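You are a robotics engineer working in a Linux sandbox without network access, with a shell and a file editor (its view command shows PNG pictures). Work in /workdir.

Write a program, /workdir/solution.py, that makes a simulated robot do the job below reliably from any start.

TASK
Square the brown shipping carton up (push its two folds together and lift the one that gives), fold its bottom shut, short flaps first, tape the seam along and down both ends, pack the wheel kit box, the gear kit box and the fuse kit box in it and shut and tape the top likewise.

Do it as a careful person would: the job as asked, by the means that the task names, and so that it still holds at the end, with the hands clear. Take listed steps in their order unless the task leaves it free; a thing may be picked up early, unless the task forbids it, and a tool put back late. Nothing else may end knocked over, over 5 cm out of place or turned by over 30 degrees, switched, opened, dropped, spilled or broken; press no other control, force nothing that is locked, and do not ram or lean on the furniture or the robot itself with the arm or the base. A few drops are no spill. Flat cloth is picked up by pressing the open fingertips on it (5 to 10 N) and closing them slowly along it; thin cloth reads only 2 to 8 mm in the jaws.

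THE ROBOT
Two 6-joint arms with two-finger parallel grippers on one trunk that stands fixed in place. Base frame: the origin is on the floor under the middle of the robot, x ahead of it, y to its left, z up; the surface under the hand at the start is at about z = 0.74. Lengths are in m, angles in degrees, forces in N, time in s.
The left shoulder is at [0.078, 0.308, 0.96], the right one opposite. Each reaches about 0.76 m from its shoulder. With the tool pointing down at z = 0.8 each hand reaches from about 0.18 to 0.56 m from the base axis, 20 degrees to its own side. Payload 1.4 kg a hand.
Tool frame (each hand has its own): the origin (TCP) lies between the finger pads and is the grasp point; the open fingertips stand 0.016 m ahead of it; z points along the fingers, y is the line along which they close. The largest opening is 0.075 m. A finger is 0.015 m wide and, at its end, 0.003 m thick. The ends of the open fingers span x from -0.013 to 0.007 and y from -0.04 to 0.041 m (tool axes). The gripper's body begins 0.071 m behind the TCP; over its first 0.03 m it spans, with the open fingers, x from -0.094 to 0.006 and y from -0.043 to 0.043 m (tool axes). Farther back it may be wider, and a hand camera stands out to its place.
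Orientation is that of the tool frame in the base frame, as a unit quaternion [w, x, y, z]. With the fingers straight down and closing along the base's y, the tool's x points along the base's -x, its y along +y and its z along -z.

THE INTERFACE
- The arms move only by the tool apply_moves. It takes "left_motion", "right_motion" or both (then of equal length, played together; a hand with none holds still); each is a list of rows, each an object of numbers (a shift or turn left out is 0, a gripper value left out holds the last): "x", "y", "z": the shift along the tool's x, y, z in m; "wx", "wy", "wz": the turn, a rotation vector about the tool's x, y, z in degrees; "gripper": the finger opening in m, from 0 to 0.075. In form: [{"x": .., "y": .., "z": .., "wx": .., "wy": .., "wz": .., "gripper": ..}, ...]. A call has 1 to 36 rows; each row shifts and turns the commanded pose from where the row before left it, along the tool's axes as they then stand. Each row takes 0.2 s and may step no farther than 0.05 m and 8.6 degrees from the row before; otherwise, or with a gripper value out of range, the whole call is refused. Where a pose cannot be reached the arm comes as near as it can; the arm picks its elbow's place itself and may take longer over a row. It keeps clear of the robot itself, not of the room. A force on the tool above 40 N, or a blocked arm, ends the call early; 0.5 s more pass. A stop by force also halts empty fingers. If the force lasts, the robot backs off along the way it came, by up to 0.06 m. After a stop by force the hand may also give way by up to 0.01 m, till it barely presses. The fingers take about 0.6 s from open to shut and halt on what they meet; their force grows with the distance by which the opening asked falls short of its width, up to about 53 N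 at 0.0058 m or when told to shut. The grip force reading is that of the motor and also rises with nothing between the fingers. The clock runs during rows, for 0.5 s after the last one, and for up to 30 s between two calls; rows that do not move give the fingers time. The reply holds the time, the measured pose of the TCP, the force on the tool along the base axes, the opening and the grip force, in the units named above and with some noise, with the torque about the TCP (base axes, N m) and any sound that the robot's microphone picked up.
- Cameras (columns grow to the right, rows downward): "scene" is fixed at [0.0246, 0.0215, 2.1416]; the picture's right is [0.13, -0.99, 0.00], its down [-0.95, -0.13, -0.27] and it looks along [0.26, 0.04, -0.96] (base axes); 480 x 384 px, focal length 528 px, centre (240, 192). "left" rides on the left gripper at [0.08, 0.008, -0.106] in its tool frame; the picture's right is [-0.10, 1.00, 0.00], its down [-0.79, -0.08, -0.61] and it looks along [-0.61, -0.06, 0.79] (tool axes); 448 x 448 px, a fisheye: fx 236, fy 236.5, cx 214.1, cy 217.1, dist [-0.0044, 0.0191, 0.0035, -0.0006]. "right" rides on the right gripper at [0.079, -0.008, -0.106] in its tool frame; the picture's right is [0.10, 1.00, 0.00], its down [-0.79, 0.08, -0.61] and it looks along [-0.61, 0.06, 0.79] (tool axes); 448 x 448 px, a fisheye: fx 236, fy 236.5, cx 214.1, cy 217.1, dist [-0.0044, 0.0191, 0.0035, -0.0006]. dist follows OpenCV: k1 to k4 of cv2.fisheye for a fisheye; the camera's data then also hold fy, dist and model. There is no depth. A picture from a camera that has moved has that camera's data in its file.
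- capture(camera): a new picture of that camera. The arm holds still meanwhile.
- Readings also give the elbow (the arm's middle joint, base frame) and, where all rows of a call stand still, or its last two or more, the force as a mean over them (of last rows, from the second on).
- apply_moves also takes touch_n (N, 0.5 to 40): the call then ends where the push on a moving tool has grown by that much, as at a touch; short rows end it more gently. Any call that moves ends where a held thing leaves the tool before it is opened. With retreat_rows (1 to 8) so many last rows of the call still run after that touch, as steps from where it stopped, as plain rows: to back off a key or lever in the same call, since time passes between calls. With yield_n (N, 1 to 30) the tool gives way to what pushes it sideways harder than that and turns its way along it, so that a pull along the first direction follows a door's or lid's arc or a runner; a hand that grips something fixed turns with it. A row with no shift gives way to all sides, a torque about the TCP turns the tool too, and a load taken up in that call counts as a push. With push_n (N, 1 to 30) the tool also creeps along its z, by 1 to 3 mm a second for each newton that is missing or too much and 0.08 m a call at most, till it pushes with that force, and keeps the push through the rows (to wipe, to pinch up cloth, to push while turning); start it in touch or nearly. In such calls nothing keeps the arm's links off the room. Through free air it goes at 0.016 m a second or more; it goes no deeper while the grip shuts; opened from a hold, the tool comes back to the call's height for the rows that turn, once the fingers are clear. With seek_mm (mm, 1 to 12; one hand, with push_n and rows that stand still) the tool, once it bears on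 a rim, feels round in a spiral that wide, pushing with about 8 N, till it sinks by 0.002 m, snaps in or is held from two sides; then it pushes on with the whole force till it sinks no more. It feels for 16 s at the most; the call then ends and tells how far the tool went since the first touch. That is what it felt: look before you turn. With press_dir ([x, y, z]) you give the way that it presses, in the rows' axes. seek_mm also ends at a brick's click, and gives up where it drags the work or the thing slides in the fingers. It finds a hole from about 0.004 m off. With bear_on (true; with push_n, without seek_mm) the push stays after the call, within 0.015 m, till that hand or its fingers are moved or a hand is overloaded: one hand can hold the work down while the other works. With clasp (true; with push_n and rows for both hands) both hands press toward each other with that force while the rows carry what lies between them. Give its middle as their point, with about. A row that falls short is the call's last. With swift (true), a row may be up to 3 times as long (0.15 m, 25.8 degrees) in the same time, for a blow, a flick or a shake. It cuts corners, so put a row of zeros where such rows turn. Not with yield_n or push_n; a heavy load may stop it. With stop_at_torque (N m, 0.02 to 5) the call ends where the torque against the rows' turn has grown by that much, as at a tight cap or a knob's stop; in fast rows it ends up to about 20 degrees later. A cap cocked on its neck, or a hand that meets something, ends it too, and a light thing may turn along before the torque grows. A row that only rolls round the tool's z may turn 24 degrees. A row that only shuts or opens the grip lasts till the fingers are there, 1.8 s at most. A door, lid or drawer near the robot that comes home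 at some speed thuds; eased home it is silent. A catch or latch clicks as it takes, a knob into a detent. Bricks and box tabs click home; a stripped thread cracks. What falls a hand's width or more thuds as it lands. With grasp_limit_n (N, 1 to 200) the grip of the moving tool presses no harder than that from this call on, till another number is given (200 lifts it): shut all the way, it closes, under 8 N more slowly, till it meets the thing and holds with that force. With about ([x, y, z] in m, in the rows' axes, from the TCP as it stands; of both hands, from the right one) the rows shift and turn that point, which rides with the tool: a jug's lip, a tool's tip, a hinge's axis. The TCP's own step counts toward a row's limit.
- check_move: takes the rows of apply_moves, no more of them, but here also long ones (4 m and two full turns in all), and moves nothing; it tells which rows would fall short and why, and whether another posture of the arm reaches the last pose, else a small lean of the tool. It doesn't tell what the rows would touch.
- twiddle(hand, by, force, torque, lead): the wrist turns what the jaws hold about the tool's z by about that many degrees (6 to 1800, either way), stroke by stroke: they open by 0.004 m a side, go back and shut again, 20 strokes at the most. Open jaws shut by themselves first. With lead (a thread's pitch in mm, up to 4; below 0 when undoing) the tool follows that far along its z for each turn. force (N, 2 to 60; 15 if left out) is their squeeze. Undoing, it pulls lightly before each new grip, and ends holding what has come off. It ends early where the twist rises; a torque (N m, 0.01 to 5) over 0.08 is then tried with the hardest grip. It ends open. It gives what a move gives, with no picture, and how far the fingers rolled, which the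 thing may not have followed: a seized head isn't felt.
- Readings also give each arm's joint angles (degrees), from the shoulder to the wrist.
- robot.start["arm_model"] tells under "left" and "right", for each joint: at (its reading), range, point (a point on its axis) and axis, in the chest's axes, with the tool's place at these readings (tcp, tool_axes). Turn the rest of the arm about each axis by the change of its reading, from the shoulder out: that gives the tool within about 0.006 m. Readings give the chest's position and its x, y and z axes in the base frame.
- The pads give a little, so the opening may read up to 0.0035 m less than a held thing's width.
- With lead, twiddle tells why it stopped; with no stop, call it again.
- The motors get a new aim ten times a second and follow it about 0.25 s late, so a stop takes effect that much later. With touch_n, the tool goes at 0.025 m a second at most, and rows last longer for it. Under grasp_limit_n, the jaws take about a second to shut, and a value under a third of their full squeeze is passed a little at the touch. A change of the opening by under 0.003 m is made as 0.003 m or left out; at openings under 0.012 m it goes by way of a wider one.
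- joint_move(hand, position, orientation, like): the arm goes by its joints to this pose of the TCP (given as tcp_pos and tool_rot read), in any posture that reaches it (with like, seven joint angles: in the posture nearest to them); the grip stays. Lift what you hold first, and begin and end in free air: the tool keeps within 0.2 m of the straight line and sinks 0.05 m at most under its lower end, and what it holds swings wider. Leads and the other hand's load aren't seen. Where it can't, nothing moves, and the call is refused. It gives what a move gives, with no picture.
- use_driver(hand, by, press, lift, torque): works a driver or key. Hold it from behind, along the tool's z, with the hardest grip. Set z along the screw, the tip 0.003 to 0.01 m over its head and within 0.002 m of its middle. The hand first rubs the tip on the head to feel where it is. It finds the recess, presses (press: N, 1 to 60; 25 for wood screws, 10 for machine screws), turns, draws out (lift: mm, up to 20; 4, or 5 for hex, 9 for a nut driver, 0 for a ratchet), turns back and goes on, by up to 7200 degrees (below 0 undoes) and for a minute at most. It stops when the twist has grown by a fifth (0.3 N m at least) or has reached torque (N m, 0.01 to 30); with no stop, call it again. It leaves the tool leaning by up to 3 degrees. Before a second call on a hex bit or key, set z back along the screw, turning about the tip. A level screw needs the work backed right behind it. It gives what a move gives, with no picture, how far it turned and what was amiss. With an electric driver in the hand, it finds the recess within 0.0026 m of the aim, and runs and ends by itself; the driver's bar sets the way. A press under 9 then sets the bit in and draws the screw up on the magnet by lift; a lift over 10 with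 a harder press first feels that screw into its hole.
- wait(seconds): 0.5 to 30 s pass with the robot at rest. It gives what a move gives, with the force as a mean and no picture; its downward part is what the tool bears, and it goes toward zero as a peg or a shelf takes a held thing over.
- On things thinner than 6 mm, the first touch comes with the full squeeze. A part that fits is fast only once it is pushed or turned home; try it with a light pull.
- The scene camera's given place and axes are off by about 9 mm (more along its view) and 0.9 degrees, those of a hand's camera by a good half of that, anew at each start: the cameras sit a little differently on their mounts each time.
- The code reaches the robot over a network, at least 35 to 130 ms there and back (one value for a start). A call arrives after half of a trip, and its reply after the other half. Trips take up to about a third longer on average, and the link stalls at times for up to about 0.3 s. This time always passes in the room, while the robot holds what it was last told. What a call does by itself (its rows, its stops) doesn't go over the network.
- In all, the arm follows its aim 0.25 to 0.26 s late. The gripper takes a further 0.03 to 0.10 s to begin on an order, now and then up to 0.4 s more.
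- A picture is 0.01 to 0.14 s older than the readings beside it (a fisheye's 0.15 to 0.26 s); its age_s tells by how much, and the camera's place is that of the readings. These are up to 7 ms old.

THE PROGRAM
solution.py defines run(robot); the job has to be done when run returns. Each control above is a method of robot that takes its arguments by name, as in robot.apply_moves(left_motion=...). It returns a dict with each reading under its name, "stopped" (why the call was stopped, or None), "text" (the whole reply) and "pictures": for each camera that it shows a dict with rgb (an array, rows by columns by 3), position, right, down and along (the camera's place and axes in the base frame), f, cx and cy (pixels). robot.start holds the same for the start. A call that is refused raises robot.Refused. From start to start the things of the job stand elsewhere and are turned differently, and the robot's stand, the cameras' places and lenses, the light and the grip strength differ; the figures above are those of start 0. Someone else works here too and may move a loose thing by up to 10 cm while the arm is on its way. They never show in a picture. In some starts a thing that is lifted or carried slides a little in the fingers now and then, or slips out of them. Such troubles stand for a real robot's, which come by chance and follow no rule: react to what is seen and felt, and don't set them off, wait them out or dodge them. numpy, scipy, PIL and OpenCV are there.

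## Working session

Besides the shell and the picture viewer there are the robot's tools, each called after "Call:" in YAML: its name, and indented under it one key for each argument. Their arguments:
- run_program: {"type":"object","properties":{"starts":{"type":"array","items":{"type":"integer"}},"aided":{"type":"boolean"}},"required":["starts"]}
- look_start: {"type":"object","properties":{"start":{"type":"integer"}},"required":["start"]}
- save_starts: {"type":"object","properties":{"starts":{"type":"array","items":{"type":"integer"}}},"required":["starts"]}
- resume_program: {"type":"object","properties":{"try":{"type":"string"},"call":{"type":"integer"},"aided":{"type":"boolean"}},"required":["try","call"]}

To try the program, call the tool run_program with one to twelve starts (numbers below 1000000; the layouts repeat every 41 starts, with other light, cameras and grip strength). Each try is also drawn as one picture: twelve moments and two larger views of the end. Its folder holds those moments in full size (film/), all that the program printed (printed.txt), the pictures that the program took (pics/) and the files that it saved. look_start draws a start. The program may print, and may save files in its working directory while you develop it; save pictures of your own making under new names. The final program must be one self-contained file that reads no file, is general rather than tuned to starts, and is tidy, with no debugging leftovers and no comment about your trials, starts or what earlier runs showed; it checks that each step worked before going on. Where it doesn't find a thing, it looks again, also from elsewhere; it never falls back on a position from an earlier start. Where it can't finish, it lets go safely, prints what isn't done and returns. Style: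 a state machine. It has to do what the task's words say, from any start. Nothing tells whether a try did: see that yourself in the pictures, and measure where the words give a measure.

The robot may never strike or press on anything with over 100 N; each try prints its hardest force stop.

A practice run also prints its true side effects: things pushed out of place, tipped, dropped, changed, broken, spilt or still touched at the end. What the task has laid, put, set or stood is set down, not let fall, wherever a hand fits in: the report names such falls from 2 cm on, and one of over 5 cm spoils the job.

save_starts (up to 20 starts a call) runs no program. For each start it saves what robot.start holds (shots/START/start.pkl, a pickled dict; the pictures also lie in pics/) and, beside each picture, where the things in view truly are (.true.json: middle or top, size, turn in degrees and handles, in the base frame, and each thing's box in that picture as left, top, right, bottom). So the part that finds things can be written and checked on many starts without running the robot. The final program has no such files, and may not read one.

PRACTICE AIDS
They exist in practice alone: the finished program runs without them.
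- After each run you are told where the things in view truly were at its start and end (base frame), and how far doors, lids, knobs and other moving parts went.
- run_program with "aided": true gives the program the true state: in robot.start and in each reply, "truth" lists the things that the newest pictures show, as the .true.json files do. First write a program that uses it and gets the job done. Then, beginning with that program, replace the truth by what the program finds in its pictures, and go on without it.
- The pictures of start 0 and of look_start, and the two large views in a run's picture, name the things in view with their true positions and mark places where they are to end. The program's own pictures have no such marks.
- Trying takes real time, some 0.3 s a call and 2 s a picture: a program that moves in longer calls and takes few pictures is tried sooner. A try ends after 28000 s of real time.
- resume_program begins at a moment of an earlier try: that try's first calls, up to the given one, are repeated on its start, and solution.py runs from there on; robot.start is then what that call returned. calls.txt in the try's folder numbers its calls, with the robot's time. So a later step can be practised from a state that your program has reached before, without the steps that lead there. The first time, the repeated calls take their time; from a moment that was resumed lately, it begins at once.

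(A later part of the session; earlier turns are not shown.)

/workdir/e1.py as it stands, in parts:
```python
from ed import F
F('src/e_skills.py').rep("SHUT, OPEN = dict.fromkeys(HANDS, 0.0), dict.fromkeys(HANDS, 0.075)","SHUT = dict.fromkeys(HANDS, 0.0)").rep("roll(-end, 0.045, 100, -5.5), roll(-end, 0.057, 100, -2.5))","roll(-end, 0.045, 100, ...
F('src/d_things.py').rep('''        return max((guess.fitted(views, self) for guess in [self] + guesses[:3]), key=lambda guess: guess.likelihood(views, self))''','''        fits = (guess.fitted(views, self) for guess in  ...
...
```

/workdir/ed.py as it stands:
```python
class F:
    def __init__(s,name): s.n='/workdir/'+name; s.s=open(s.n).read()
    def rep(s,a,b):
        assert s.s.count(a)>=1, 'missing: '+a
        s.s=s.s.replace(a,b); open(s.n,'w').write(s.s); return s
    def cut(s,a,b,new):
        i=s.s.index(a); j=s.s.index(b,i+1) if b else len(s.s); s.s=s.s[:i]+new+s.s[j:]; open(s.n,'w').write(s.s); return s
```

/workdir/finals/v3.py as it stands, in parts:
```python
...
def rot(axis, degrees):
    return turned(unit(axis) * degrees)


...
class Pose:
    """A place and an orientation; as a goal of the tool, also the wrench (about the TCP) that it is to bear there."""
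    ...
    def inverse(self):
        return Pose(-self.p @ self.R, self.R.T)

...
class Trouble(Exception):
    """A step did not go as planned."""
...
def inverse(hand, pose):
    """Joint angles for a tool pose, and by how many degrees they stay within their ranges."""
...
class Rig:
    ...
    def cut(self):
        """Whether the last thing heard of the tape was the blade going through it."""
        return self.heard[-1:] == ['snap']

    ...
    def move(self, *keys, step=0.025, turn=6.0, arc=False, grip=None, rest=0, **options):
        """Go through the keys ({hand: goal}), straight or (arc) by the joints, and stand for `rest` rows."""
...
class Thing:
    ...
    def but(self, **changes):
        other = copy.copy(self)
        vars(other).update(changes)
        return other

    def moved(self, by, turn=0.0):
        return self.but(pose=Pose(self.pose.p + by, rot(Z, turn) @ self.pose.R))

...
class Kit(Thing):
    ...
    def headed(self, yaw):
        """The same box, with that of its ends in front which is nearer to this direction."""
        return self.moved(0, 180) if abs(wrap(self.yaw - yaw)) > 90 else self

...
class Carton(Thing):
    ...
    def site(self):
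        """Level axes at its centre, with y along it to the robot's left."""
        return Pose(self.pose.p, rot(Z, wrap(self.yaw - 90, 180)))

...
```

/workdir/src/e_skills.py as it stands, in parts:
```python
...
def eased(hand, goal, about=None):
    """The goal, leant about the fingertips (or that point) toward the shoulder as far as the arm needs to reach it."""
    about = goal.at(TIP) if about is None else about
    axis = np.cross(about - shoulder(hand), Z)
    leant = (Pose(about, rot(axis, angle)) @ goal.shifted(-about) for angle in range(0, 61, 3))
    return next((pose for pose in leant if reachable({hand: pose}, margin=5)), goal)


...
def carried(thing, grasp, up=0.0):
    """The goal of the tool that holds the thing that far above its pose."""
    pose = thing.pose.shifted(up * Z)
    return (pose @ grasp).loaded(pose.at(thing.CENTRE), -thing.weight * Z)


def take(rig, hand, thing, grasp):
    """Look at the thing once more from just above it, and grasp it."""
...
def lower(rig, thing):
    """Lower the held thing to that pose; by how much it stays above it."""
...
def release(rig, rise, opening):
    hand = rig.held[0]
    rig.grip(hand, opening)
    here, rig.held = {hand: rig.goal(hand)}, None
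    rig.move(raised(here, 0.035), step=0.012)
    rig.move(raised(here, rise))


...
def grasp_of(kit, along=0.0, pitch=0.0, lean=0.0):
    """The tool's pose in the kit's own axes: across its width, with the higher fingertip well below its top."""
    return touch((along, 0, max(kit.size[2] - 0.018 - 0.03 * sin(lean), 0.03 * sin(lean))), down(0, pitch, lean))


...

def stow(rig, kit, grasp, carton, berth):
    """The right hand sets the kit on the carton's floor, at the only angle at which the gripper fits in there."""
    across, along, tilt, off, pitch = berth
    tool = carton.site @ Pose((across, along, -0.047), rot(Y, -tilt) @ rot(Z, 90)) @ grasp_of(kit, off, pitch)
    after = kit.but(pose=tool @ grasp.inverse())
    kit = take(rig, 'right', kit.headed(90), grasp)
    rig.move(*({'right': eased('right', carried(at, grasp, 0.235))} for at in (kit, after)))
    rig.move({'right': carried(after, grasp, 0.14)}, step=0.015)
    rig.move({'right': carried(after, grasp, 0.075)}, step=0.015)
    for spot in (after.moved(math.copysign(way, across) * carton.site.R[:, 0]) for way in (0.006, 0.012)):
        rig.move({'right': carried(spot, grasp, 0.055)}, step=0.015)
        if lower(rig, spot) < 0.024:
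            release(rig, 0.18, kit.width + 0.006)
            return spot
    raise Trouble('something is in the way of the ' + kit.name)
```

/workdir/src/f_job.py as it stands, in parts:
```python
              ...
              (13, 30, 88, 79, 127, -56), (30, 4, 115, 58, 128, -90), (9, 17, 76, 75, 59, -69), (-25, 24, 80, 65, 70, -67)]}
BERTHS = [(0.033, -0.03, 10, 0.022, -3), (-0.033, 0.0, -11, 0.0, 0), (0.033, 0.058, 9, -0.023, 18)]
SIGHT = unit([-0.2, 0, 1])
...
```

```bash
cd /workdir && export OMP_NUM_THREADS=1 && python3 - <<'EOF'
from ed import F
f=F('src/f_job.py')
f.cut("BERTHS = ","\nSIGHT","BERTHS = [(0.039, -0.03, 10, 0.022, -3), (-0.033, 0.0, -5, 0.0, 0), (0.039, 0.058, 9, -0.023, 18)]")
f=F('src/e_skills.py')
f.cut("def stow(rig",None,'''def stow(rig, kit, grasp, carton, berth):
    """The right hand sets the kit on the carton's floor, at the only angle at which the gripper fits in there.

    It passes the flaps nearer to the middle and then moves out to the wall, clear of the kits that are in already.
    """
    across, along, tilt, off, pitch = berth
    tool = carton.site @ Pose((across, along, -0.047), rot(Y, -tilt) @ rot(Z, 90)) @ grasp_of(kit, off, pitch)
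    after, out = kit.but(pose=tool @ grasp.inverse()), math.copysign(0.006, across) * carton.site.R[:, 0]
    kit = take(rig, 'right', kit.headed(90), grasp)
    rig.move(*({'right': eased('right', carried(at, grasp, 0.235))} for at in (kit, after.moved(-out))))
    rig.move(*({'right': carried(after.moved(-out), grasp, up)} for up in (0.14, 0.075)), step=0.015)
    for spot in (after, after.moved(out)):
        rig.move({'right': carried(spot, grasp, 0.055)}, step=0.015)
        if lower(rig, spot) < 0.024:
            release(rig, 0.18, kit.width + 0.006)
            return spot
    raise Trouble('something is in the way of the ' + kit.name)
''')
EOF
cat src/?_*.py > solution.py; diff solution.py finals/v3.py; python3 dry2.py 0,2,5,10,14,19,24,25,28,34 stow | tail -12
```

```text
1318,1321c1318
<     """The right hand sets the kit on the carton's floor, at the only angle at which the gripper fits in there.
< 
<     It passes the flaps nearer to the middle and then moves out to the wall, clear of the kits that are in already.
<     """
---
>     """The right hand sets the kit on the carton's floor, at the only angle at which the gripper fits in there."""
1324c1321
<     after, out = kit.but(pose=tool @ grasp.inverse()), math.copysign(0.006, across) * carton.site.R[:, 0]
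---
>     after = kit.but(pose=tool @ grasp.inverse())
1326,1328c1323,1325
<     rig.move(*({'right': eased('right', carried(at, grasp, 0.235))} for at in (kit, after.moved(-out))))
<     rig.move(*({'right': carried(after.moved(-out), grasp, up)} for up in (0.14, 0.075)), step=0.015)
<     for spot in (after, after.moved(out)):
---
>     rig.move(*({'right': eased('right', carried(at, grasp, 0.235))} for at in (kit, after)))
>     rig.move({'right': carried(after, grasp, 0.14)}, step=0.015)
>     for spot in (after, after.moved(math.copysign(0.007, across) * carton.site.R[:, 0])):
1343c1340
< BERTHS = [(0.039, -0.03, 10, 0.022, -3), (-0.033, 0.0, -5, 0.0, 0), (0.039, 0.058, 9, -0.023, 18)]
---
> BERTHS = [(0.033, -0.03, 10, 0.022, -3), (-0.033, 0.0, -5, 0.0, 0), (0.033, 0.058, 9, -0.023, 18)]
secs 896.000000000006 941.2000000000069
stow:463                 room r    n=4  s14:7kits/t3 s28:7kits/t3 s0:7kits/t3 s2:7kits/t3
stow:465                 free r    n=10  s25:4/t3 s0:4/t3 s14:4/t3 s2:4/t3
stow:467                 free r    n=10  s19:-5/t3 s2:-5/t3 s10:-5/t3 s24:-5/t3
stow:468                 free r    n=10  s19:-7/t3 s2:-6/t3 s24:-6/t3 s34:-6/t3
stow:469                 free r    n=10  s5:-5/t3 s25:-5/t3 s2:-5/t3 s19:-5/t3
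stow:463                 free r    n=9  s5:8/t3 s19:8/t3 s25:8/t3 s24:8/t3
stow:464                 free r    n=9  s10:7/t3 s19:8/t3 s5:8/t3 s25:8/t3
```

```bash
cd /workdir && cp solution.py finals/v4.py
```

```text
(no output)
```

Call:
run_program:
  starts: [207,209,211,212,216,219,221,224,228,230,237,242]

```text
start 207: the program ran to its end; ended at 1253 s after 538 calls; force stops 0; side effects: none; picture: runs/085_start207/film.png
truly, at the start (base frame, m): brown shipping carton middle [0.503, -0.281, 0.742], turned -78.0 degrees; wheel kit box middle [0.525, 0.085, 0.765], turned -90.0 degrees; brown shipping carton inside top [0.459, -0.291, 0.818], turned -78.0 degrees; gear kit box middle [0.617, 0.085, 0.768], turned -90.0 degrees; fuse kit box middle [0.437, 0.085, 0.762], turned -90.0 degrees; oak board middle [0.45, 0.34, 0.865], turned -90.0 degrees; brown shipping carton left bottom flap middle [0.412, -0.265, 0.748], turned to 0.0 degrees (shut 90.0, open 0.0); brown shipping carton front bottom flap middle [0.416, -0.3, 0.742], turned to 0.0 degrees (shut 90.0, open 0.0); brown shipping carton left wall middle [0.495, -0.247, 0.748], turned to 2.0 degrees (shut 90.0, open 0.0); brown shipping carton back bottom flap middle [0.448, -0.447, 0.751], turned to 0.0 degrees (shut 90.0, open 0.0); battery lead middle [0.544, 0.523, 0.854], turned -90.0 degrees; brown shipping carton back wall middle [0.535, -0.428, 0.751], turned to 178.0 degrees (shut 90.0, open 0.0); brown shipping carton left top flap middle [0.578, -0.229, 0.748], turned to 0.0 degrees (shut 90.0, open 0.0); battery lead middle [0.58, 0.523, 0.854], turned -90.0 degrees; brown shipping carton front top flap middle [0.59, -0.262, 0.742], turned to 0.0 degrees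 (shut 90.0, open 0.0); sanding block middle [0.61, 0.3, 0.865], turned -90.0 degrees
truly, at the end (base frame, m): brown shipping carton middle [0.501, -0.095, 0.792], turned -47.0 degrees; brown shipping carton left top flap middle [0.395, -0.093, 0.839], turned to 90.0 degrees (shut 90.0, open 0.0); brown shipping carton back top flap middle [0.417, -0.174, 0.843], turned to 90.3 degrees (shut 90.0, open 0.0); brown shipping carton front top flap middle [0.473, -0.12, 0.843], turned to 90.3 degrees (shut 90.0, open 0.0); brown shipping carton left wall middle [0.369, -0.065, 0.792], turned to 89.2 degrees (shut 90.0, open 0.0); brown shipping carton right top flap middle [0.494, -0.202, 0.839], turned to 90.0 degrees (shut 90.0, open 0.0); brown shipping carton back wall middle [0.389, -0.2, 0.792], turned to 90.8 degrees (shut 90.0, open 0.0); brown shipping carton right wall middle [0.52, -0.23, 0.792], turned to 89.2 degrees (shut 90.0, open 0.0); order board middle [0.525, 0.085, 0.744], turned -90.0 degrees; oak board middle [0.45, 0.34, 0.865], turned -90.0 degrees; sanding block middle [0.61, 0.3, 0.865], turned -90.0 degrees
truly, parts that move: brown shipping carton left bottom flap turns from 90 (shut) to 0 (open) degrees: 0 at the start, 0 to 162.2 on the way, 89.7 at the end; brown shipping carton front bottom flap turns from 90 (shut) to 0 (open) degrees: 0 at the start, -0.2 to 90.5 on the way, 90 at the end; brown shipping carton left wall turns from 90 (shut) to 0 (open) degrees: 2 at the start, 2 to 135 on the way, 89.2 at the end; brown shipping carton back bottom flap turns from 90 (shut) to 0 (open) degrees: 0 at the start, -2.3 to 90.5 on the way, 90 at the end; brown shipping carton back wall turns from 90 (shut) to 0 (open) degrees: 178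 at the start, 45 to 178 on the way, 90.8 at the end; brown shipping carton left top flap turns from 90 (shut) to 0 (open) degrees: 0 at the start, 0 to 146.3 on the way, 90 at the end; brown shipping carton front top flap turns from 90 (shut) to 0 (open) degrees: 0 at the start, -1.5 to 90.3 on the way, 90.3 at the end; brown shipping carton back top flap turns from 90 (shut) to 0 (open) degrees: 0 at the start, -1.4 to 90.3 on the way, 90.3 at the end
pack: the wheel kit box is no longer where it was

start 209: the program ran to its end; ended at 1181 s after 527 calls; force stops 0; side effects: none; picture: runs/085_start209/film.png
truly, at the start (base frame, m): brown shipping carton middle [0.508, -0.215, 0.742], turned -91.0 degrees; wheel kit box middle [0.475, 0.135, 0.765], turned -90.0 degrees; brown shipping carton inside top [0.463, -0.215, 0.818], turned -91.0 degrees; gear kit box middle [0.567, 0.135, 0.768], turned -90.0 degrees; fuse kit box middle [0.387, 0.135, 0.762], turned -90.0 degrees; oak board middle [0.4, 0.39, 0.865], turned -90.0 degrees; brown shipping carton left bottom flap middle [0.423, -0.179, 0.748], turned to 0.0 degrees (shut 90.0, open 0.0); brown shipping carton front bottom flap middle [0.419, -0.214, 0.742], turned to 0.0 degrees (shut 90.0, open 0.0); brown shipping carton left wall middle [0.508, -0.18, 0.748], turned to 2.0 degrees (shut 90.0, open 0.0); brown shipping carton back bottom flap middle [0.417, -0.364, 0.751], turned to 0.0 degrees (shut 90.0, open 0.0); battery lead middle [0.494, 0.573, 0.854], turned -90.0 degrees; brown shipping carton back wall middle [0.506, -0.365, 0.751], turned to 178.0 degrees (shut 90.0, open 0.0); sanding block middle [0.56, 0.35, 0.865], turned -90.0 degrees; battery lead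 middle [0.53, 0.573, 0.854], turned -90.0 degrees; brown shipping carton left top flap middle [0.593, -0.181, 0.748], turned to 0.0 degrees (shut 90.0, open 0.0); brown shipping carton front top flap middle [0.597, -0.216, 0.742], turned to 0.0 degrees (shut 90.0, open 0.0)
truly, at the end (base frame, m): brown shipping carton middle [0.491, -0.094, 0.792], turned -52.0 degrees; gear kit box middle [0.403, -0.167, 0.767], turned -44.0 degrees; brown shipping carton back top flap middle [0.395, -0.171, 0.866], turned to 53.2 degrees (shut 90.0, open 0.0); brown shipping carton left top flap middle [0.386, -0.084, 0.84], turned to 88.2 degrees (shut 90.0, open 0.0); brown shipping carton front top flap middle [0.467, -0.113, 0.866], turned to 53.3 degrees (shut 90.0, open 0.0); brown shipping carton left wall middle [0.362, -0.054, 0.792], turned to 89.1 degrees (shut 90.0, open 0.0); brown shipping carton right top flap middle [0.476, -0.201, 0.841], turned to 87.8 degrees (shut 90.0, open 0.0); brown shipping carton back wall middle [0.371, -0.19, 0.792], turned to 90.9 degrees (shut 90.0, open 0.0); brown shipping carton right wall middle [0.499, -0.231, 0.792], turned to 89.1 degrees (shut 90.0, open 0.0); brown shipping carton right bottom flap middle [0.476, -0.201, 0.745], turned to 89.7 degrees (shut 90.0, open 0.0); order board middle [0.475, 0.135, 0.744], turned -90.0 degrees; carton leaflet middle [0.744, -0.015, 0.873], turned -86.0 degrees
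truly, parts that move: brown shipping carton left bottom flap turns from 90 (shut) to 0 (open) degrees: 0 at the start, 0 to 162.2 on the way, 89.7 at the end; brown shipping carton front bottom flap turns from 90 (shut) to 0 (open) degrees: 0 at the start, -1.1 to 90.5 on the way, 90 at the end; brown shipping carton left wall turns from 90 (shut) to 0 (open) degrees: 2 at the start, 2 to 135 on the way, 89.1 at the end; brown shipping carton back bottom flap turns from 90 (shut) to 0 (open) degrees: 0 at the start, -2.9 to 90.5 on the way, 90 at the end; brown shipping carton back wall turns from 90 (shut) to 0 (open) degrees: 178 at the start, 45 to 178 on the way, 90.9 at the end; brown shipping carton left top flap turns from 90 (shut) to 0 (open) degrees: 0 at the start, 0 to 146.3 on the way, 88.2 at the end; brown shipping carton front top flap turns from 90 (shut) to 0 (open) degrees: 0 at the start, -1.5 to 90.3 on the way, 53.3 at the end; brown shipping carton back top flap turns from 90 (shut) to 0 (open) degrees: 0 at the start, -1.4 to 90.3 on the way, 53.2 at the end
tape: stopped in row 9 (right hand): the held thing left the tool; the commanded pose is now the measured one
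tape: the tape gun cannot be taken
tape: the tape gun cannot be taken
tape: the tape gun cannot be taken
tape: the tape gun cannot be taken
tape: the tape gun cannot be taken
tape: the tape gun cannot be taken
tape: the tape gun cannot be taken
Not done: shutting and taping its top, putting the tape gun back

start 211: the program ran to its end; ended at 1105 s after 496 calls; force stops 0; side effects: none; picture: runs/085_start211/film.png
truly, at the start (base frame, m): brown shipping carton middle [0.35, -0.13, 0.742], turned -76.0 degrees; wheel kit box middle [0.375, 0.235, 0.765], turned -90.0 degrees; brown shipping carton inside top [0.306, -0.14, 0.818], turned -76.0 degrees; gear kit box middle [0.467, 0.235, 0.768], turned -90.0 degrees; fuse kit box middle [0.287, 0.235, 0.762], turned -90.0 degrees; oak board middle [0.3, 0.49, 0.865], turned -90.0 degrees; sanding block middle [0.46, 0.45, 0.865], turned -90.0 degrees; brown shipping carton left wall middle [0.341, -0.096, 0.748], turned to 2.0 degrees (shut 90.0, open 0.0); brown shipping carton left bottom flap middle [0.259, -0.115, 0.748], turned to 0.0 degrees (shut 90.0, open 0.0); brown shipping carton front bottom flap middle [0.263, -0.15, 0.742], turned to 0.0 degrees (shut 90.0, open 0.0); brown shipping carton left top flap middle [0.424, -0.076, 0.748], turned to 0.0 degrees (shut 90.0, open 0.0); brown shipping carton front top flap middle [0.436, -0.109, 0.742], turned to 0.0 degrees (shut 90.0, open 0.0); battery lead middle [0.394, 0.673, 0.854], turned -90.0 degrees; brown shipping carton back wall middle [0.385, -0.275, 0.751], turned to 178.0 degrees (shut 90.0, open 0.0); brown shipping carton back bottom flap middle [0.298, -0.296, 0.751], turned to 0.0 degrees (shut 90.0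, open 0.0); battery lead middle [0.43, 0.673, 0.854], turned -90.0 degrees
truly, at the end (base frame, m): brown shipping carton middle [0.492, -0.103, 0.792], turned -51.0 degrees; brown shipping carton left top flap middle [0.387, -0.094, 0.839], turned to 90.0 degrees (shut 90.0, open 0.0); brown shipping carton back top flap middle [0.404, -0.177, 0.843], turned to 90.3 degrees (shut 90.0, open 0.0); brown shipping carton front top flap middle [0.463, -0.127, 0.843], turned to 90.3 degrees (shut 90.0, open 0.0); brown shipping carton left wall middle [0.363, -0.065, 0.792], turned to 89.3 degrees (shut 90.0, open 0.0); brown shipping carton right top flap middle [0.479, -0.209, 0.839], turned to 90.0 degrees (shut 90.0, open 0.0); brown shipping carton back wall middle [0.374, -0.201, 0.792], turned to 90.7 degrees (shut 90.0, open 0.0); brown shipping carton right wall middle [0.503, -0.239, 0.792], turned to 89.3 degrees (shut 90.0, open 0.0); carton leaflet middle [0.635, 0.051, 0.873], turned -90.0 degrees; order board middle [0.375, 0.235, 0.744], turned -90.0 degrees; red tape gun middle [0.385, -0.491, 0.769], turned -4.0 degrees
truly, parts that move: brown shipping carton left wall turns from 90 (shut) to 0 (open) degrees: 2 at the start, 2 to 135 on the way, 89.3 at the end; brown shipping carton left bottom flap turns from 90 (shut) to 0 (open) degrees: 0 at the start, 0 to 163.4 on the way, 89.7 at the end; brown shipping carton front bottom flap turns from 90 (shut) to 0 (open) degrees: 0 at the start, 0 to 90.5 on the way, 90 at the end; brown shipping carton left top flap turns from 90 (shut) to 0 (open) degrees: 0 at the start, 0 to 146.3 on the way, 90 at the end; brown shipping carton front top flap turns from 90 (shut) to 0 (open) degrees: 0 at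 the start, -1.3 to 90.3 on the way, 90.3 at the end; brown shipping carton back wall turns from 90 (shut) to 0 (open) degrees: 178 at the start, 45 to 178 on the way, 90.7 at the end; brown shipping carton back bottom flap turns from 90 (shut) to 0 (open) degrees: 0 at the start, 0 to 90.5 on the way, 90 at the end; brown shipping carton back top flap turns from 90 (shut) to 0 (open) degrees: 0 at the start, -1.9 to 90.3 on the way, 90.3 at the end

start 212: the program ran to its end; ended at 1215 s after 507 calls; force stops 0; side effects: none; picture: runs/085_start212/film.png
truly, at the start (base frame, m): brown shipping carton middle [0.381, -0.137, 0.742], turned -95.0 degrees; wheel kit box middle [0.425, 0.235, 0.765], turned -90.0 degrees; brown shipping carton inside top [0.336, -0.133, 0.818], turned -95.0 degrees; gear kit box middle [0.517, 0.235, 0.768], turned -90.0 degrees; fuse kit box middle [0.337, 0.235, 0.762], turned -90.0 degrees; oak board middle [0.35, 0.49, 0.865], turned -90.0 degrees; brown shipping carton left bottom flap middle [0.299, -0.094, 0.748], turned to 0.0 degrees (shut 90.0, open 0.0); brown shipping carton front bottom flap middle [0.292, -0.129, 0.742], turned to 0.0 degrees (shut 90.0, open 0.0); brown shipping carton left wall middle [0.384, -0.102, 0.748], turned to 2.0 degrees (shut 90.0, open 0.0); sanding block middle [0.51, 0.45, 0.865], turned -90.0 degrees; brown shipping carton left top flap middle [0.468, -0.11, 0.748], turned to 0.0 degrees (shut 90.0, open 0.0); brown shipping carton back bottom flap middle [0.279, -0.278, 0.751], turned to 0.0 degrees (shut 90.0, open 0.0); brown shipping carton front top flap middle [0.469, -0.145, 0.742], turned to 0.0 degrees (shut 90.0, open 0.0); battery lead middle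 [0.444, 0.673, 0.854], turned -90.0 degrees; brown shipping carton back wall middle [0.367, -0.286, 0.751], turned to 178.0 degrees (shut 90.0, open 0.0); battery lead middle [0.48, 0.673, 0.854], turned -90.0 degrees
truly, at the end (base frame, m): brown shipping carton middle [0.481, -0.104, 0.792], turned -48.0 degrees; brown shipping carton left top flap middle [0.376, -0.102, 0.839], turned to 90.2 degrees (shut 90.0, open 0.0); brown shipping carton back top flap middle [0.397, -0.183, 0.843], turned to 90.3 degrees (shut 90.0, open 0.0); brown shipping carton front top flap middle [0.453, -0.13, 0.843], turned to 90.3 degrees (shut 90.0, open 0.0); brown shipping carton left wall middle [0.349, -0.074, 0.792], turned to 89.2 degrees (shut 90.0, open 0.0); brown shipping carton right top flap middle [0.474, -0.211, 0.839], turned to 90.0 degrees (shut 90.0, open 0.0); brown shipping carton back wall middle [0.369, -0.209, 0.792], turned to 90.8 degrees (shut 90.0, open 0.0); brown shipping carton right wall middle [0.5, -0.239, 0.792], turned to 89.2 degrees (shut 90.0, open 0.0); order board middle [0.425, 0.235, 0.744], turned -90.0 degrees; red tape gun middle [0.435, -0.489, 0.769], turned -1.0 degrees; carton leaflet middle [0.711, 0.1, 0.873], turned -89.0 degrees
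truly, parts that move: brown shipping carton left bottom flap turns from 90 (shut) to 0 (open) degrees: 0 at the start, 0 to 162.6 on the way, 89.7 at the end; brown shipping carton front bottom flap turns from 90 (shut) to 0 (open) degrees: 0 at the start, -1.5 to 90.5 on the way, 90 at the end; brown shipping carton left wall turns from 90 (shut) to 0 (open) degrees: 2 at the start, 2 to 135 on the way, 89.2 at the end; brown shipping carton left top flap turns from 90 (shut) to 0 (open) degrees: 0 at the start, 0 to 146.3 on the way, 90.2 at the end; brown shipping carton back bottom flap turns from 90 (shut) to 0 (open) degrees: 0 at the start, -2.3 to 90.5 on the way, 90 at the end; brown shipping carton front top flap turns from 90 (shut) to 0 (open) degrees: 0 at the start, -0.9 to 90.3 on the way, 90.3 at the end; brown shipping carton back wall turns from 90 (shut) to 0 (open) degrees: 178 at the start, 45 to 178 on the way, 90.8 at the end; brown shipping carton back top flap turns from 90 (shut) to 0 (open) degrees: 0 at the start, -1.2 to 90.3 on the way, 90.3 at the end

start 216: the program ran to its end; ended at 1128 s after 495 calls; force stops 0; side effects: none; picture: runs/085_start216/film.png
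truly, at the start (base frame, m): brown shipping carton middle [0.438, -0.206, 0.742], turned -85.0 degrees; wheel kit box middle [0.475, 0.135, 0.765], turned -90.0 degrees; brown shipping carton inside top [0.393, -0.21, 0.818], turned -85.0 degrees; gear kit box middle [0.567, 0.135, 0.768], turned -90.0 degrees; fuse kit box middle [0.387, 0.135, 0.762], turned -90.0 degrees; oak board middle [0.4, 0.39, 0.865], turned -90.0 degrees; brown shipping carton front bottom flap middle [0.349, -0.214, 0.742], turned to 0.0 degrees (shut 90.0, open 0.0); brown shipping carton left bottom flap middle [0.35, -0.178, 0.748], turned to 0.0 degrees (shut 90.0, open 0.0); brown shipping carton back bottom flap middle [0.362, -0.363, 0.751], turned to 0.0 degrees (shut 90.0, open 0.0); brown shipping carton left wall middle [0.435, -0.171, 0.748], turned to 2.0 degrees (shut 90.0, open 0.0); battery lead middle [0.494, 0.573, 0.854], turned -90.0 degrees; brown shipping carton back wall middle [0.45, -0.355, 0.751], turned to 178.0 degrees (shut 90.0, open 0.0); brown shipping carton left top flap middle [0.519, -0.164, 0.748], turned to 0.0 degrees (shut 90.0, open 0.0); battery lead middle [0.53, 0.573, 0.854], turned -90.0 degrees; sanding block middle [0.56, 0.35, 0.865], turned -90.0 degrees; brown shipping carton front top flap middle [0.526, -0.199, 0.742], turned to 0.0 degrees (shut 90.0, open 0.0)
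truly, at the end (base frame, m): brown shipping carton middle [0.503, -0.092, 0.792], turned -48.0 degrees; brown shipping carton left top flap middle [0.397, -0.089, 0.839], turned to 90.0 degrees (shut 90.0, open 0.0); brown shipping carton back top flap middle [0.418, -0.17, 0.843], turned to 90.3 degrees (shut 90.0, open 0.0); brown shipping carton front top flap middle [0.474, -0.117, 0.843], turned to 90.3 degrees (shut 90.0, open 0.0); brown shipping carton right top flap middle [0.495, -0.199, 0.839], turned to 90.0 degrees (shut 90.0, open 0.0); brown shipping carton left wall middle [0.371, -0.061, 0.792], turned to 89.3 degrees (shut 90.0, open 0.0); brown shipping carton back wall middle [0.39, -0.196, 0.792], turned to 90.7 degrees (shut 90.0, open 0.0); brown shipping carton right wall middle [0.521, -0.227, 0.792], turned to 89.3 degrees (shut 90.0, open 0.0); order board middle [0.475, 0.135, 0.744], turned -90.0 degrees; carton leaflet middle [0.751, -0.044, 0.873], turned -90.0 degrees
truly, parts that move: brown shipping carton front bottom flap turns from 90 (shut) to 0 (open) degrees: 0 at the start, -2.1 to 90.5 on the way, 90 at the end; brown shipping carton left bottom flap turns from 90 (shut) to 0 (open) degrees: 0 at the start, 0 to 162.5 on the way, 89.7 at the end; brown shipping carton back bottom flap turns from 90 (shut) to 0 (open) degrees: 0 at the start, -6 to 90.6 on the way, 90 at the end; brown shipping carton left wall turns from 90 (shut) to 0 (open) degrees: 2 at the start, 2 to 135 on the way, 89.3 at the end; brown shipping carton back wall turns from 90 (shut) to 0 (open) degrees: 178 at the start, 45 to 178 on the way, 90.7 at the end; brown shipping carton left top flap turns from 90 (shut) to 0 (open) degrees: 0 at the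 start, 0 to 146.2 on the way, 90 at the end; brown shipping carton front top flap turns from 90 (shut) to 0 (open) degrees: 0 at the start, -0.8 to 90.3 on the way, 90.3 at the end; brown shipping carton back top flap turns from 90 (shut) to 0 (open) degrees: 0 at the start, -1.4 to 90.3 on the way, 90.3 at the end
pack: the wheel kit box is no longer where it was

start 219: the program ran to its end; ended at 1297 s after 553 calls; force stops 0; side effects: none; picture: runs/085_start219/film.png
truly, at the start (base frame, m): brown shipping carton middle [0.462, -0.256, 0.742], turned -98.0 degrees; wheel kit box middle [0.475, 0.085, 0.765], turned -90.0 degrees; brown shipping carton inside top [0.418, -0.25, 0.818], turned -98.0 degrees; gear kit box middle [0.567, 0.085, 0.768], turned -90.0 degrees; fuse kit box middle [0.387, 0.085, 0.762], turned -90.0 degrees; oak board middle [0.4, 0.34, 0.865], turned -90.0 degrees; brown shipping carton left bottom flap middle [0.383, -0.209, 0.748], turned to 0.0 degrees (shut 90.0, open 0.0); brown shipping carton front bottom flap middle [0.374, -0.243, 0.742], turned to 0.0 degrees (shut 90.0, open 0.0); brown shipping carton left wall middle [0.467, -0.221, 0.748], turned to 2.0 degrees (shut 90.0, open 0.0); brown shipping carton back bottom flap middle [0.352, -0.392, 0.751], turned to 0.0 degrees (shut 90.0, open 0.0); battery lead middle [0.494, 0.523, 0.854], turned -90.0 degrees; brown shipping carton back wall middle [0.44, -0.404, 0.751], turned to 178.0 degrees (shut 90.0, open 0.0); brown shipping carton left top flap middle [0.551, -0.233, 0.748], turned to 0.0 degrees (shut 90.0, open 0.0); battery lead middle [0.53, 0.523, 0.854], turned -90.0 degrees; brown shipping carton front top flap middle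 [0.55, -0.269, 0.742], turned to 0.0 degrees (shut 90.0, open 0.0); sanding block middle [0.56, 0.3, 0.865], turned -90.0 degrees
truly, at the end (base frame, m): brown shipping carton middle [0.502, -0.098, 0.792], turned -54.0 degrees; brown shipping carton left top flap middle [0.398, -0.084, 0.839], turned to 90.2 degrees (shut 90.0, open 0.0); brown shipping carton back top flap middle [0.41, -0.167, 0.843], turned to 90.3 degrees (shut 90.0, open 0.0); brown shipping carton front top flap middle [0.471, -0.12, 0.843], turned to 90.3 degrees (shut 90.0, open 0.0); brown shipping carton left wall middle [0.375, -0.053, 0.792], turned to 89.1 degrees (shut 90.0, open 0.0); brown shipping carton right top flap middle [0.483, -0.204, 0.839], turned to 90.0 degrees (shut 90.0, open 0.0); brown shipping carton back wall middle [0.379, -0.19, 0.792], turned to 90.9 degrees (shut 90.0, open 0.0); brown shipping carton right wall middle [0.506, -0.235, 0.792], turned to 89.1 degrees (shut 90.0, open 0.0); order board middle [0.475, 0.085, 0.744], turned -90.0 degrees; oak board middle [0.4, 0.34, 0.865], turned -90.0 degrees; sanding block middle [0.56, 0.3, 0.865], turned -90.0 degrees; carton leaflet middle [0.741, -0.094, 0.873], turned -89.0 degrees
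truly, parts that move: brown shipping carton left bottom flap turns from 90 (shut) to 0 (open) degrees: 0 at the start, 0 to 163.7 on the way, 89.7 at the end; brown shipping carton front bottom flap turns from 90 (shut) to 0 (open) degrees: 0 at the start, 0 to 90.5 on the way, 90 at the end; brown shipping carton left wall turns from 90 (shut) to 0 (open) degrees: 2 at the start, 2 to 135 on the way, 89.1 at the end; brown shipping carton back bottom flap turns from 90 (shut) to 0 (open) degrees: 0 at the start, 0 to 90.5 on the way, 90 at the end; brown shipping carton back wall turns from 90 (shut) to 0 (open) degrees: 178 at the start, 45 to 178 on the way, 90.9 at the end; brown shipping carton left top flap turns from 90 (shut) to 0 (open) degrees: 0 at the start, 0 to 146.2 on the way, 90.2 at the end; brown shipping carton front top flap turns from 90 (shut) to 0 (open) degrees: 0 at the start, -1.7 to 90.3 on the way, 90.3 at the end; brown shipping carton back top flap turns from 90 (shut) to 0 (open) degrees: 0 at the start, -1.5 to 90.3 on the way, 90.3 at the end
tape: the roller does not come over the edge

start 221: the program ran to its end; ended at 1183 s after 506 calls; force stops 0; side effects: none; picture: runs/085_start221/film.png
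truly, at the start (base frame, m): brown shipping carton middle [0.396, -0.136, 0.742], turned -106.0 degrees; wheel kit box middle [0.425, 0.235, 0.765], turned -90.0 degrees; brown shipping carton inside top [0.353, -0.124, 0.818], turned -106.0 degrees; gear kit box middle [0.517, 0.235, 0.768], turned -90.0 degrees; fuse kit box middle [0.337, 0.235, 0.762], turned -90.0 degrees; oak board middle [0.35, 0.49, 0.865], turned -90.0 degrees; brown shipping carton left bottom flap middle [0.324, -0.079, 0.748], turned to 0.0 degrees (shut 90.0, open 0.0); brown shipping carton front bottom flap middle [0.31, -0.111, 0.742], turned to 0.0 degrees (shut 90.0, open 0.0); sanding block middle [0.51, 0.45, 0.865], turned -90.0 degrees; battery lead middle [0.444, 0.673, 0.854], turned -90.0 degrees; brown shipping carton left wall middle [0.405, -0.103, 0.748], turned to 2.0 degrees (shut 90.0, open 0.0); battery lead middle [0.48, 0.673, 0.854], turned -90.0 degrees; brown shipping carton back bottom flap middle [0.268, -0.255, 0.751], turned to 0.0 degrees (shut 90.0, open 0.0); brown shipping carton back wall middle [0.353, -0.28, 0.751], turned to 178.0 degrees (shut 90.0, open 0.0); brown shipping carton left top flap middle [0.487, -0.127, 0.748], turned to 0.0 degrees (shut 90.0, open 0.0); brown shipping carton front top flap middle [0.481, -0.161, 0.742], turned to 0.0 degrees (shut 90.0, open 0.0)
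truly, at the end (base frame, m): brown shipping carton middle [0.503, -0.103, 0.792], turned -48.0 degrees; brown shipping carton left top flap middle [0.398, -0.1, 0.839], turned to 90.0 degrees (shut 90.0, open 0.0); brown shipping carton back top flap middle [0.418, -0.181, 0.843], turned to 90.3 degrees (shut 90.0, open 0.0); brown shipping carton front top flap middle [0.475, -0.129, 0.843], turned to 90.3 degrees (shut 90.0, open 0.0); brown shipping carton left wall middle [0.372, -0.072, 0.792], turned to 89.2 degrees (shut 90.0, open 0.0); brown shipping carton right top flap middle [0.495, -0.21, 0.839], turned to 90.0 degrees (shut 90.0, open 0.0); brown shipping carton back wall middle [0.39, -0.207, 0.792], turned to 90.8 degrees (shut 90.0, open 0.0); brown shipping carton right wall middle [0.521, -0.239, 0.792], turned to 89.2 degrees (shut 90.0, open 0.0); carton leaflet middle [0.69, 0.093, 0.873], turned -87.0 degrees; order board middle [0.425, 0.235, 0.744], turned -90.0 degrees; red tape gun middle [0.481, -0.516, 0.769], turned 8.0 degrees
truly, parts that move: brown shipping carton left bottom flap turns from 90 (shut) to 0 (open) degrees: 0 at the start, 0 to 162.9 on the way, 89.7 at the end; brown shipping carton front bottom flap turns from 90 (shut) to 0 (open) degrees: 0 at the start, -0.7 to 90.6 on the way, 90 at the end; brown shipping carton left wall turns from 90 (shut) to 0 (open) degrees: 2 at the start, 2 to 135 on the way, 89.2 at the end; brown shipping carton back bottom flap turns from 90 (shut) to 0 (open) degrees: 0 at the start, 0 to 90.6 on the way, 90 at the end; brown shipping carton back wall turns from 90 (shut) to 0 (open) degrees: 178 at the start, 45 to 178 on the way, 90.8 at the end; brown shipping carton left top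 flap turns from 90 (shut) to 0 (open) degrees: 0 at the start, 0 to 146.3 on the way, 90 at the end; brown shipping carton front top flap turns from 90 (shut) to 0 (open) degrees: 0 at the start, -1.4 to 90.3 on the way, 90.3 at the end; brown shipping carton back top flap turns from 90 (shut) to 0 (open) degrees: 0 at the start, -1.6 to 90.3 on the way, 90.3 at the end

start 224: the program ran to its end; ended at 1340 s after 581 calls; force stops 1, the hardest at 40 N; side effects: none; picture: runs/085_start224/film.png
truly, at the start (base frame, m): brown shipping carton middle [0.541, -0.23, 0.742], turned -100.0 degrees; wheel kit box middle [0.575, 0.135, 0.765], turned -90.0 degrees; brown shipping carton inside top [0.497, -0.222, 0.818], turned -100.0 degrees; gear kit box middle [0.667, 0.135, 0.768], turned -90.0 degrees; fuse kit box middle [0.487, 0.135, 0.762], turned -90.0 degrees; oak board middle [0.5, 0.39, 0.865], turned -90.0 degrees; brown shipping carton front bottom flap middle [0.454, -0.214, 0.742], turned to 0.0 degrees (shut 90.0, open 0.0); brown shipping carton left bottom flap middle [0.464, -0.18, 0.748], turned to 0.0 degrees (shut 90.0, open 0.0); brown shipping carton back bottom flap middle [0.427, -0.362, 0.751], turned to 0.0 degrees (shut 90.0, open 0.0); battery lead middle [0.594, 0.573, 0.854], turned -90.0 degrees; brown shipping carton left wall middle [0.547, -0.195, 0.748], turned to 2.0 degrees (shut 90.0, open 0.0); brown shipping carton back wall middle [0.514, -0.377, 0.751], turned to 178.0 degrees (shut 90.0, open 0.0); battery lead middle [0.63, 0.573, 0.854], turned -90.0 degrees; sanding block middle [0.66, 0.35, 0.865], turned -90.0 degrees; brown shipping carton left top flap middle [0.631, -0.211,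 0.748], turned to 0.0 degrees (shut 90.0, open 0.0); brown shipping carton front top flap middle [0.628, -0.246, 0.742], turned to 0.0 degrees (shut 90.0, open 0.0)
truly, at the end (base frame, m): brown shipping carton middle [0.523, -0.108, 0.792], turned -53.0 degrees; brown shipping carton left top flap middle [0.419, -0.096, 0.839], turned to 90.0 degrees (shut 90.0, open 0.0); brown shipping carton back top flap middle [0.432, -0.179, 0.843], turned to 90.3 degrees (shut 90.0, open 0.0); brown shipping carton front top flap middle [0.492, -0.13, 0.843], turned to 90.3 degrees (shut 90.0, open 0.0); brown shipping carton left wall middle [0.395, -0.065, 0.792], turned to 88.7 degrees (shut 90.0, open 0.0); brown shipping carton right top flap middle [0.506, -0.214, 0.839], turned to 90.0 degrees (shut 90.0, open 0.0); brown shipping carton back wall middle [0.402, -0.202, 0.792], turned to 91.3 degrees (shut 90.0, open 0.0); brown shipping carton right wall middle [0.529, -0.244, 0.792], turned to 88.7 degrees (shut 90.0, open 0.0); order board middle [0.575, 0.135, 0.744], turned -90.0 degrees
truly, parts that move: brown shipping carton front bottom flap turns from 90 (shut) to 0 (open) degrees: 0 at the start, -0.2 to 90.5 on the way, 90 at the end; brown shipping carton left bottom flap turns from 90 (shut) to 0 (open) degrees: 0 at the start, 0 to 163 on the way, 89.7 at the end; brown shipping carton back bottom flap turns from 90 (shut) to 0 (open) degrees: 0 at the start, -3.2 to 90.5 on the way, 90 at the end; brown shipping carton left wall turns from 90 (shut) to 0 (open) degrees: 2 at the start, 2 to 135 on the way, 88.7 at the end; brown shipping carton back wall turns from 90 (shut) to 0 (open) degrees: 178 at the start, 45 to 178 on the way, 91.3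 at the end; brown shipping carton left top flap turns from 90 (shut) to 0 (open) degrees: 0 at the start, 0 to 132.1 on the way, 90 at the end; brown shipping carton front top flap turns from 90 (shut) to 0 (open) degrees: 0 at the start, -5.4 to 90.3 on the way, 90.3 at the end; brown shipping carton back top flap turns from 90 (shut) to 0 (open) degrees: 0 at the start, -1.8 to 90.3 on the way, 90.3 at the end
pack: the fingers missed the wheel kit box
pack: stopped in row 1 (left hand): the force on the tool passed its limit at 40 N (the readings are from after the stop); the commanded pose is now the measured one

start 228: the program ran to its end; ended at 1152 s after 508 calls; force stops 0; side effects: none; picture: runs/085_start228/film.png
truly, at the start (base frame, m): brown shipping carton middle [0.435, -0.259, 0.742], turned -73.0 degrees; wheel kit box middle [0.475, 0.085, 0.765], turned -90.0 degrees; brown shipping carton inside top [0.392, -0.272, 0.818], turned -73.0 degrees; gear kit box middle [0.567, 0.085, 0.768], turned -90.0 degrees; fuse kit box middle [0.387, 0.085, 0.762], turned -90.0 degrees; oak board middle [0.4, 0.34, 0.865], turned -90.0 degrees; brown shipping carton left bottom flap middle [0.344, -0.25, 0.748], turned to 0.0 degrees (shut 90.0, open 0.0); brown shipping carton front bottom flap middle [0.35, -0.284, 0.742], turned to 0.0 degrees (shut 90.0, open 0.0); brown shipping carton left wall middle [0.425, -0.225, 0.748], turned to 2.0 degrees (shut 90.0, open 0.0); brown shipping carton back bottom flap middle [0.393, -0.428, 0.751], turned to 0.0 degrees (shut 90.0, open 0.0); battery lead middle [0.494, 0.523, 0.854], turned -90.0 degrees; brown shipping carton back wall middle [0.478, -0.402, 0.751], turned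 to 178.0 degrees (shut 90.0, open 0.0); brown shipping carton left top flap middle [0.506, -0.201, 0.748], turned to 0.0 degrees (shut 90.0, open 0.0); brown shipping carton front top flap middle [0.52, -0.233, 0.742], turned to 0.0 degrees (shut 90.0, open 0.0); battery lead middle [0.53, 0.523, 0.854], turned -90.0 degrees; sanding block middle [0.56, 0.3, 0.865], turned -90.0 degrees
truly, at the end (base frame, m): brown shipping carton middle [0.515, -0.094, 0.792], turned -49.0 degrees; brown shipping carton left top flap middle [0.409, -0.089, 0.839], turned to 90.0 degrees (shut 90.0, open 0.0); brown shipping carton back top flap middle [0.428, -0.171, 0.843], turned to 90.3 degrees (shut 90.0, open 0.0); brown shipping carton front top flap middle [0.486, -0.119, 0.843], turned to 90.3 degrees (shut 90.0, open 0.0); brown shipping carton right top flap middle [0.505, -0.201, 0.839], turned to 90.0 degrees (shut 90.0, open 0.0); brown shipping carton left wall middle [0.384, -0.06, 0.792], turned to 89.2 degrees (shut 90.0, open 0.0); brown shipping carton back wall middle [0.399, -0.196, 0.792], turned to 90.8 degrees (shut 90.0, open 0.0); brown shipping carton right wall middle [0.53, -0.23, 0.792], turned to 89.2 degrees (shut 90.0, open 0.0); order board middle [0.475, 0.085, 0.744], turned -90.0 degrees; oak board middle [0.4, 0.34, 0.865], turned -90.0 degrees; sanding block middle [0.56, 0.3, 0.865], turned -90.0 degrees; carton leaflet middle [0.738, -0.068, 0.873], turned -88.0 degrees
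truly, parts that move: brown shipping carton left bottom flap turns from 90 (shut) to 0 (open) degrees: 0 at the start, 0 to 162.9 on the way, 89.7 at the end; brown shipping carton front bottom flap turns from 90 (shut) to 0 (open) degrees: 0 at the start, -0.4 to 90.5 on the way, 90 at the end; brown shipping carton left wall turns from 90 (shut) to 0 (open) degrees: 2 at the start, 2 to 135 on the way, 89.2 at the end; brown shipping carton back bottom flap turns from 90 (shut) to 0 (open) degrees: 0 at the start, -3.6 to 90.5 on the way, 90 at the end; brown shipping carton back wall turns from 90 (shut) to 0 (open) degrees: 178 at the start, 45 to 178 on the way, 90.8 at the end; brown shipping carton left top flap turns from 90 (shut) to 0 (open) degrees: 0 at the start, 0 to 146.2 on the way, 90 at the end; brown shipping carton front top flap turns from 90 (shut) to 0 (open) degrees: 0 at the start, -1.3 to 90.3 on the way, 90.3 at the end; brown shipping carton back top flap turns from 90 (shut) to 0 (open) degrees: 0 at the start, -0.9 to 90.3 on the way, 90.3 at the end

start 230: the program ran to its end; ended at 1162 s after 508 calls; force stops 0; side effects: none; picture: runs/085_start230/film.png
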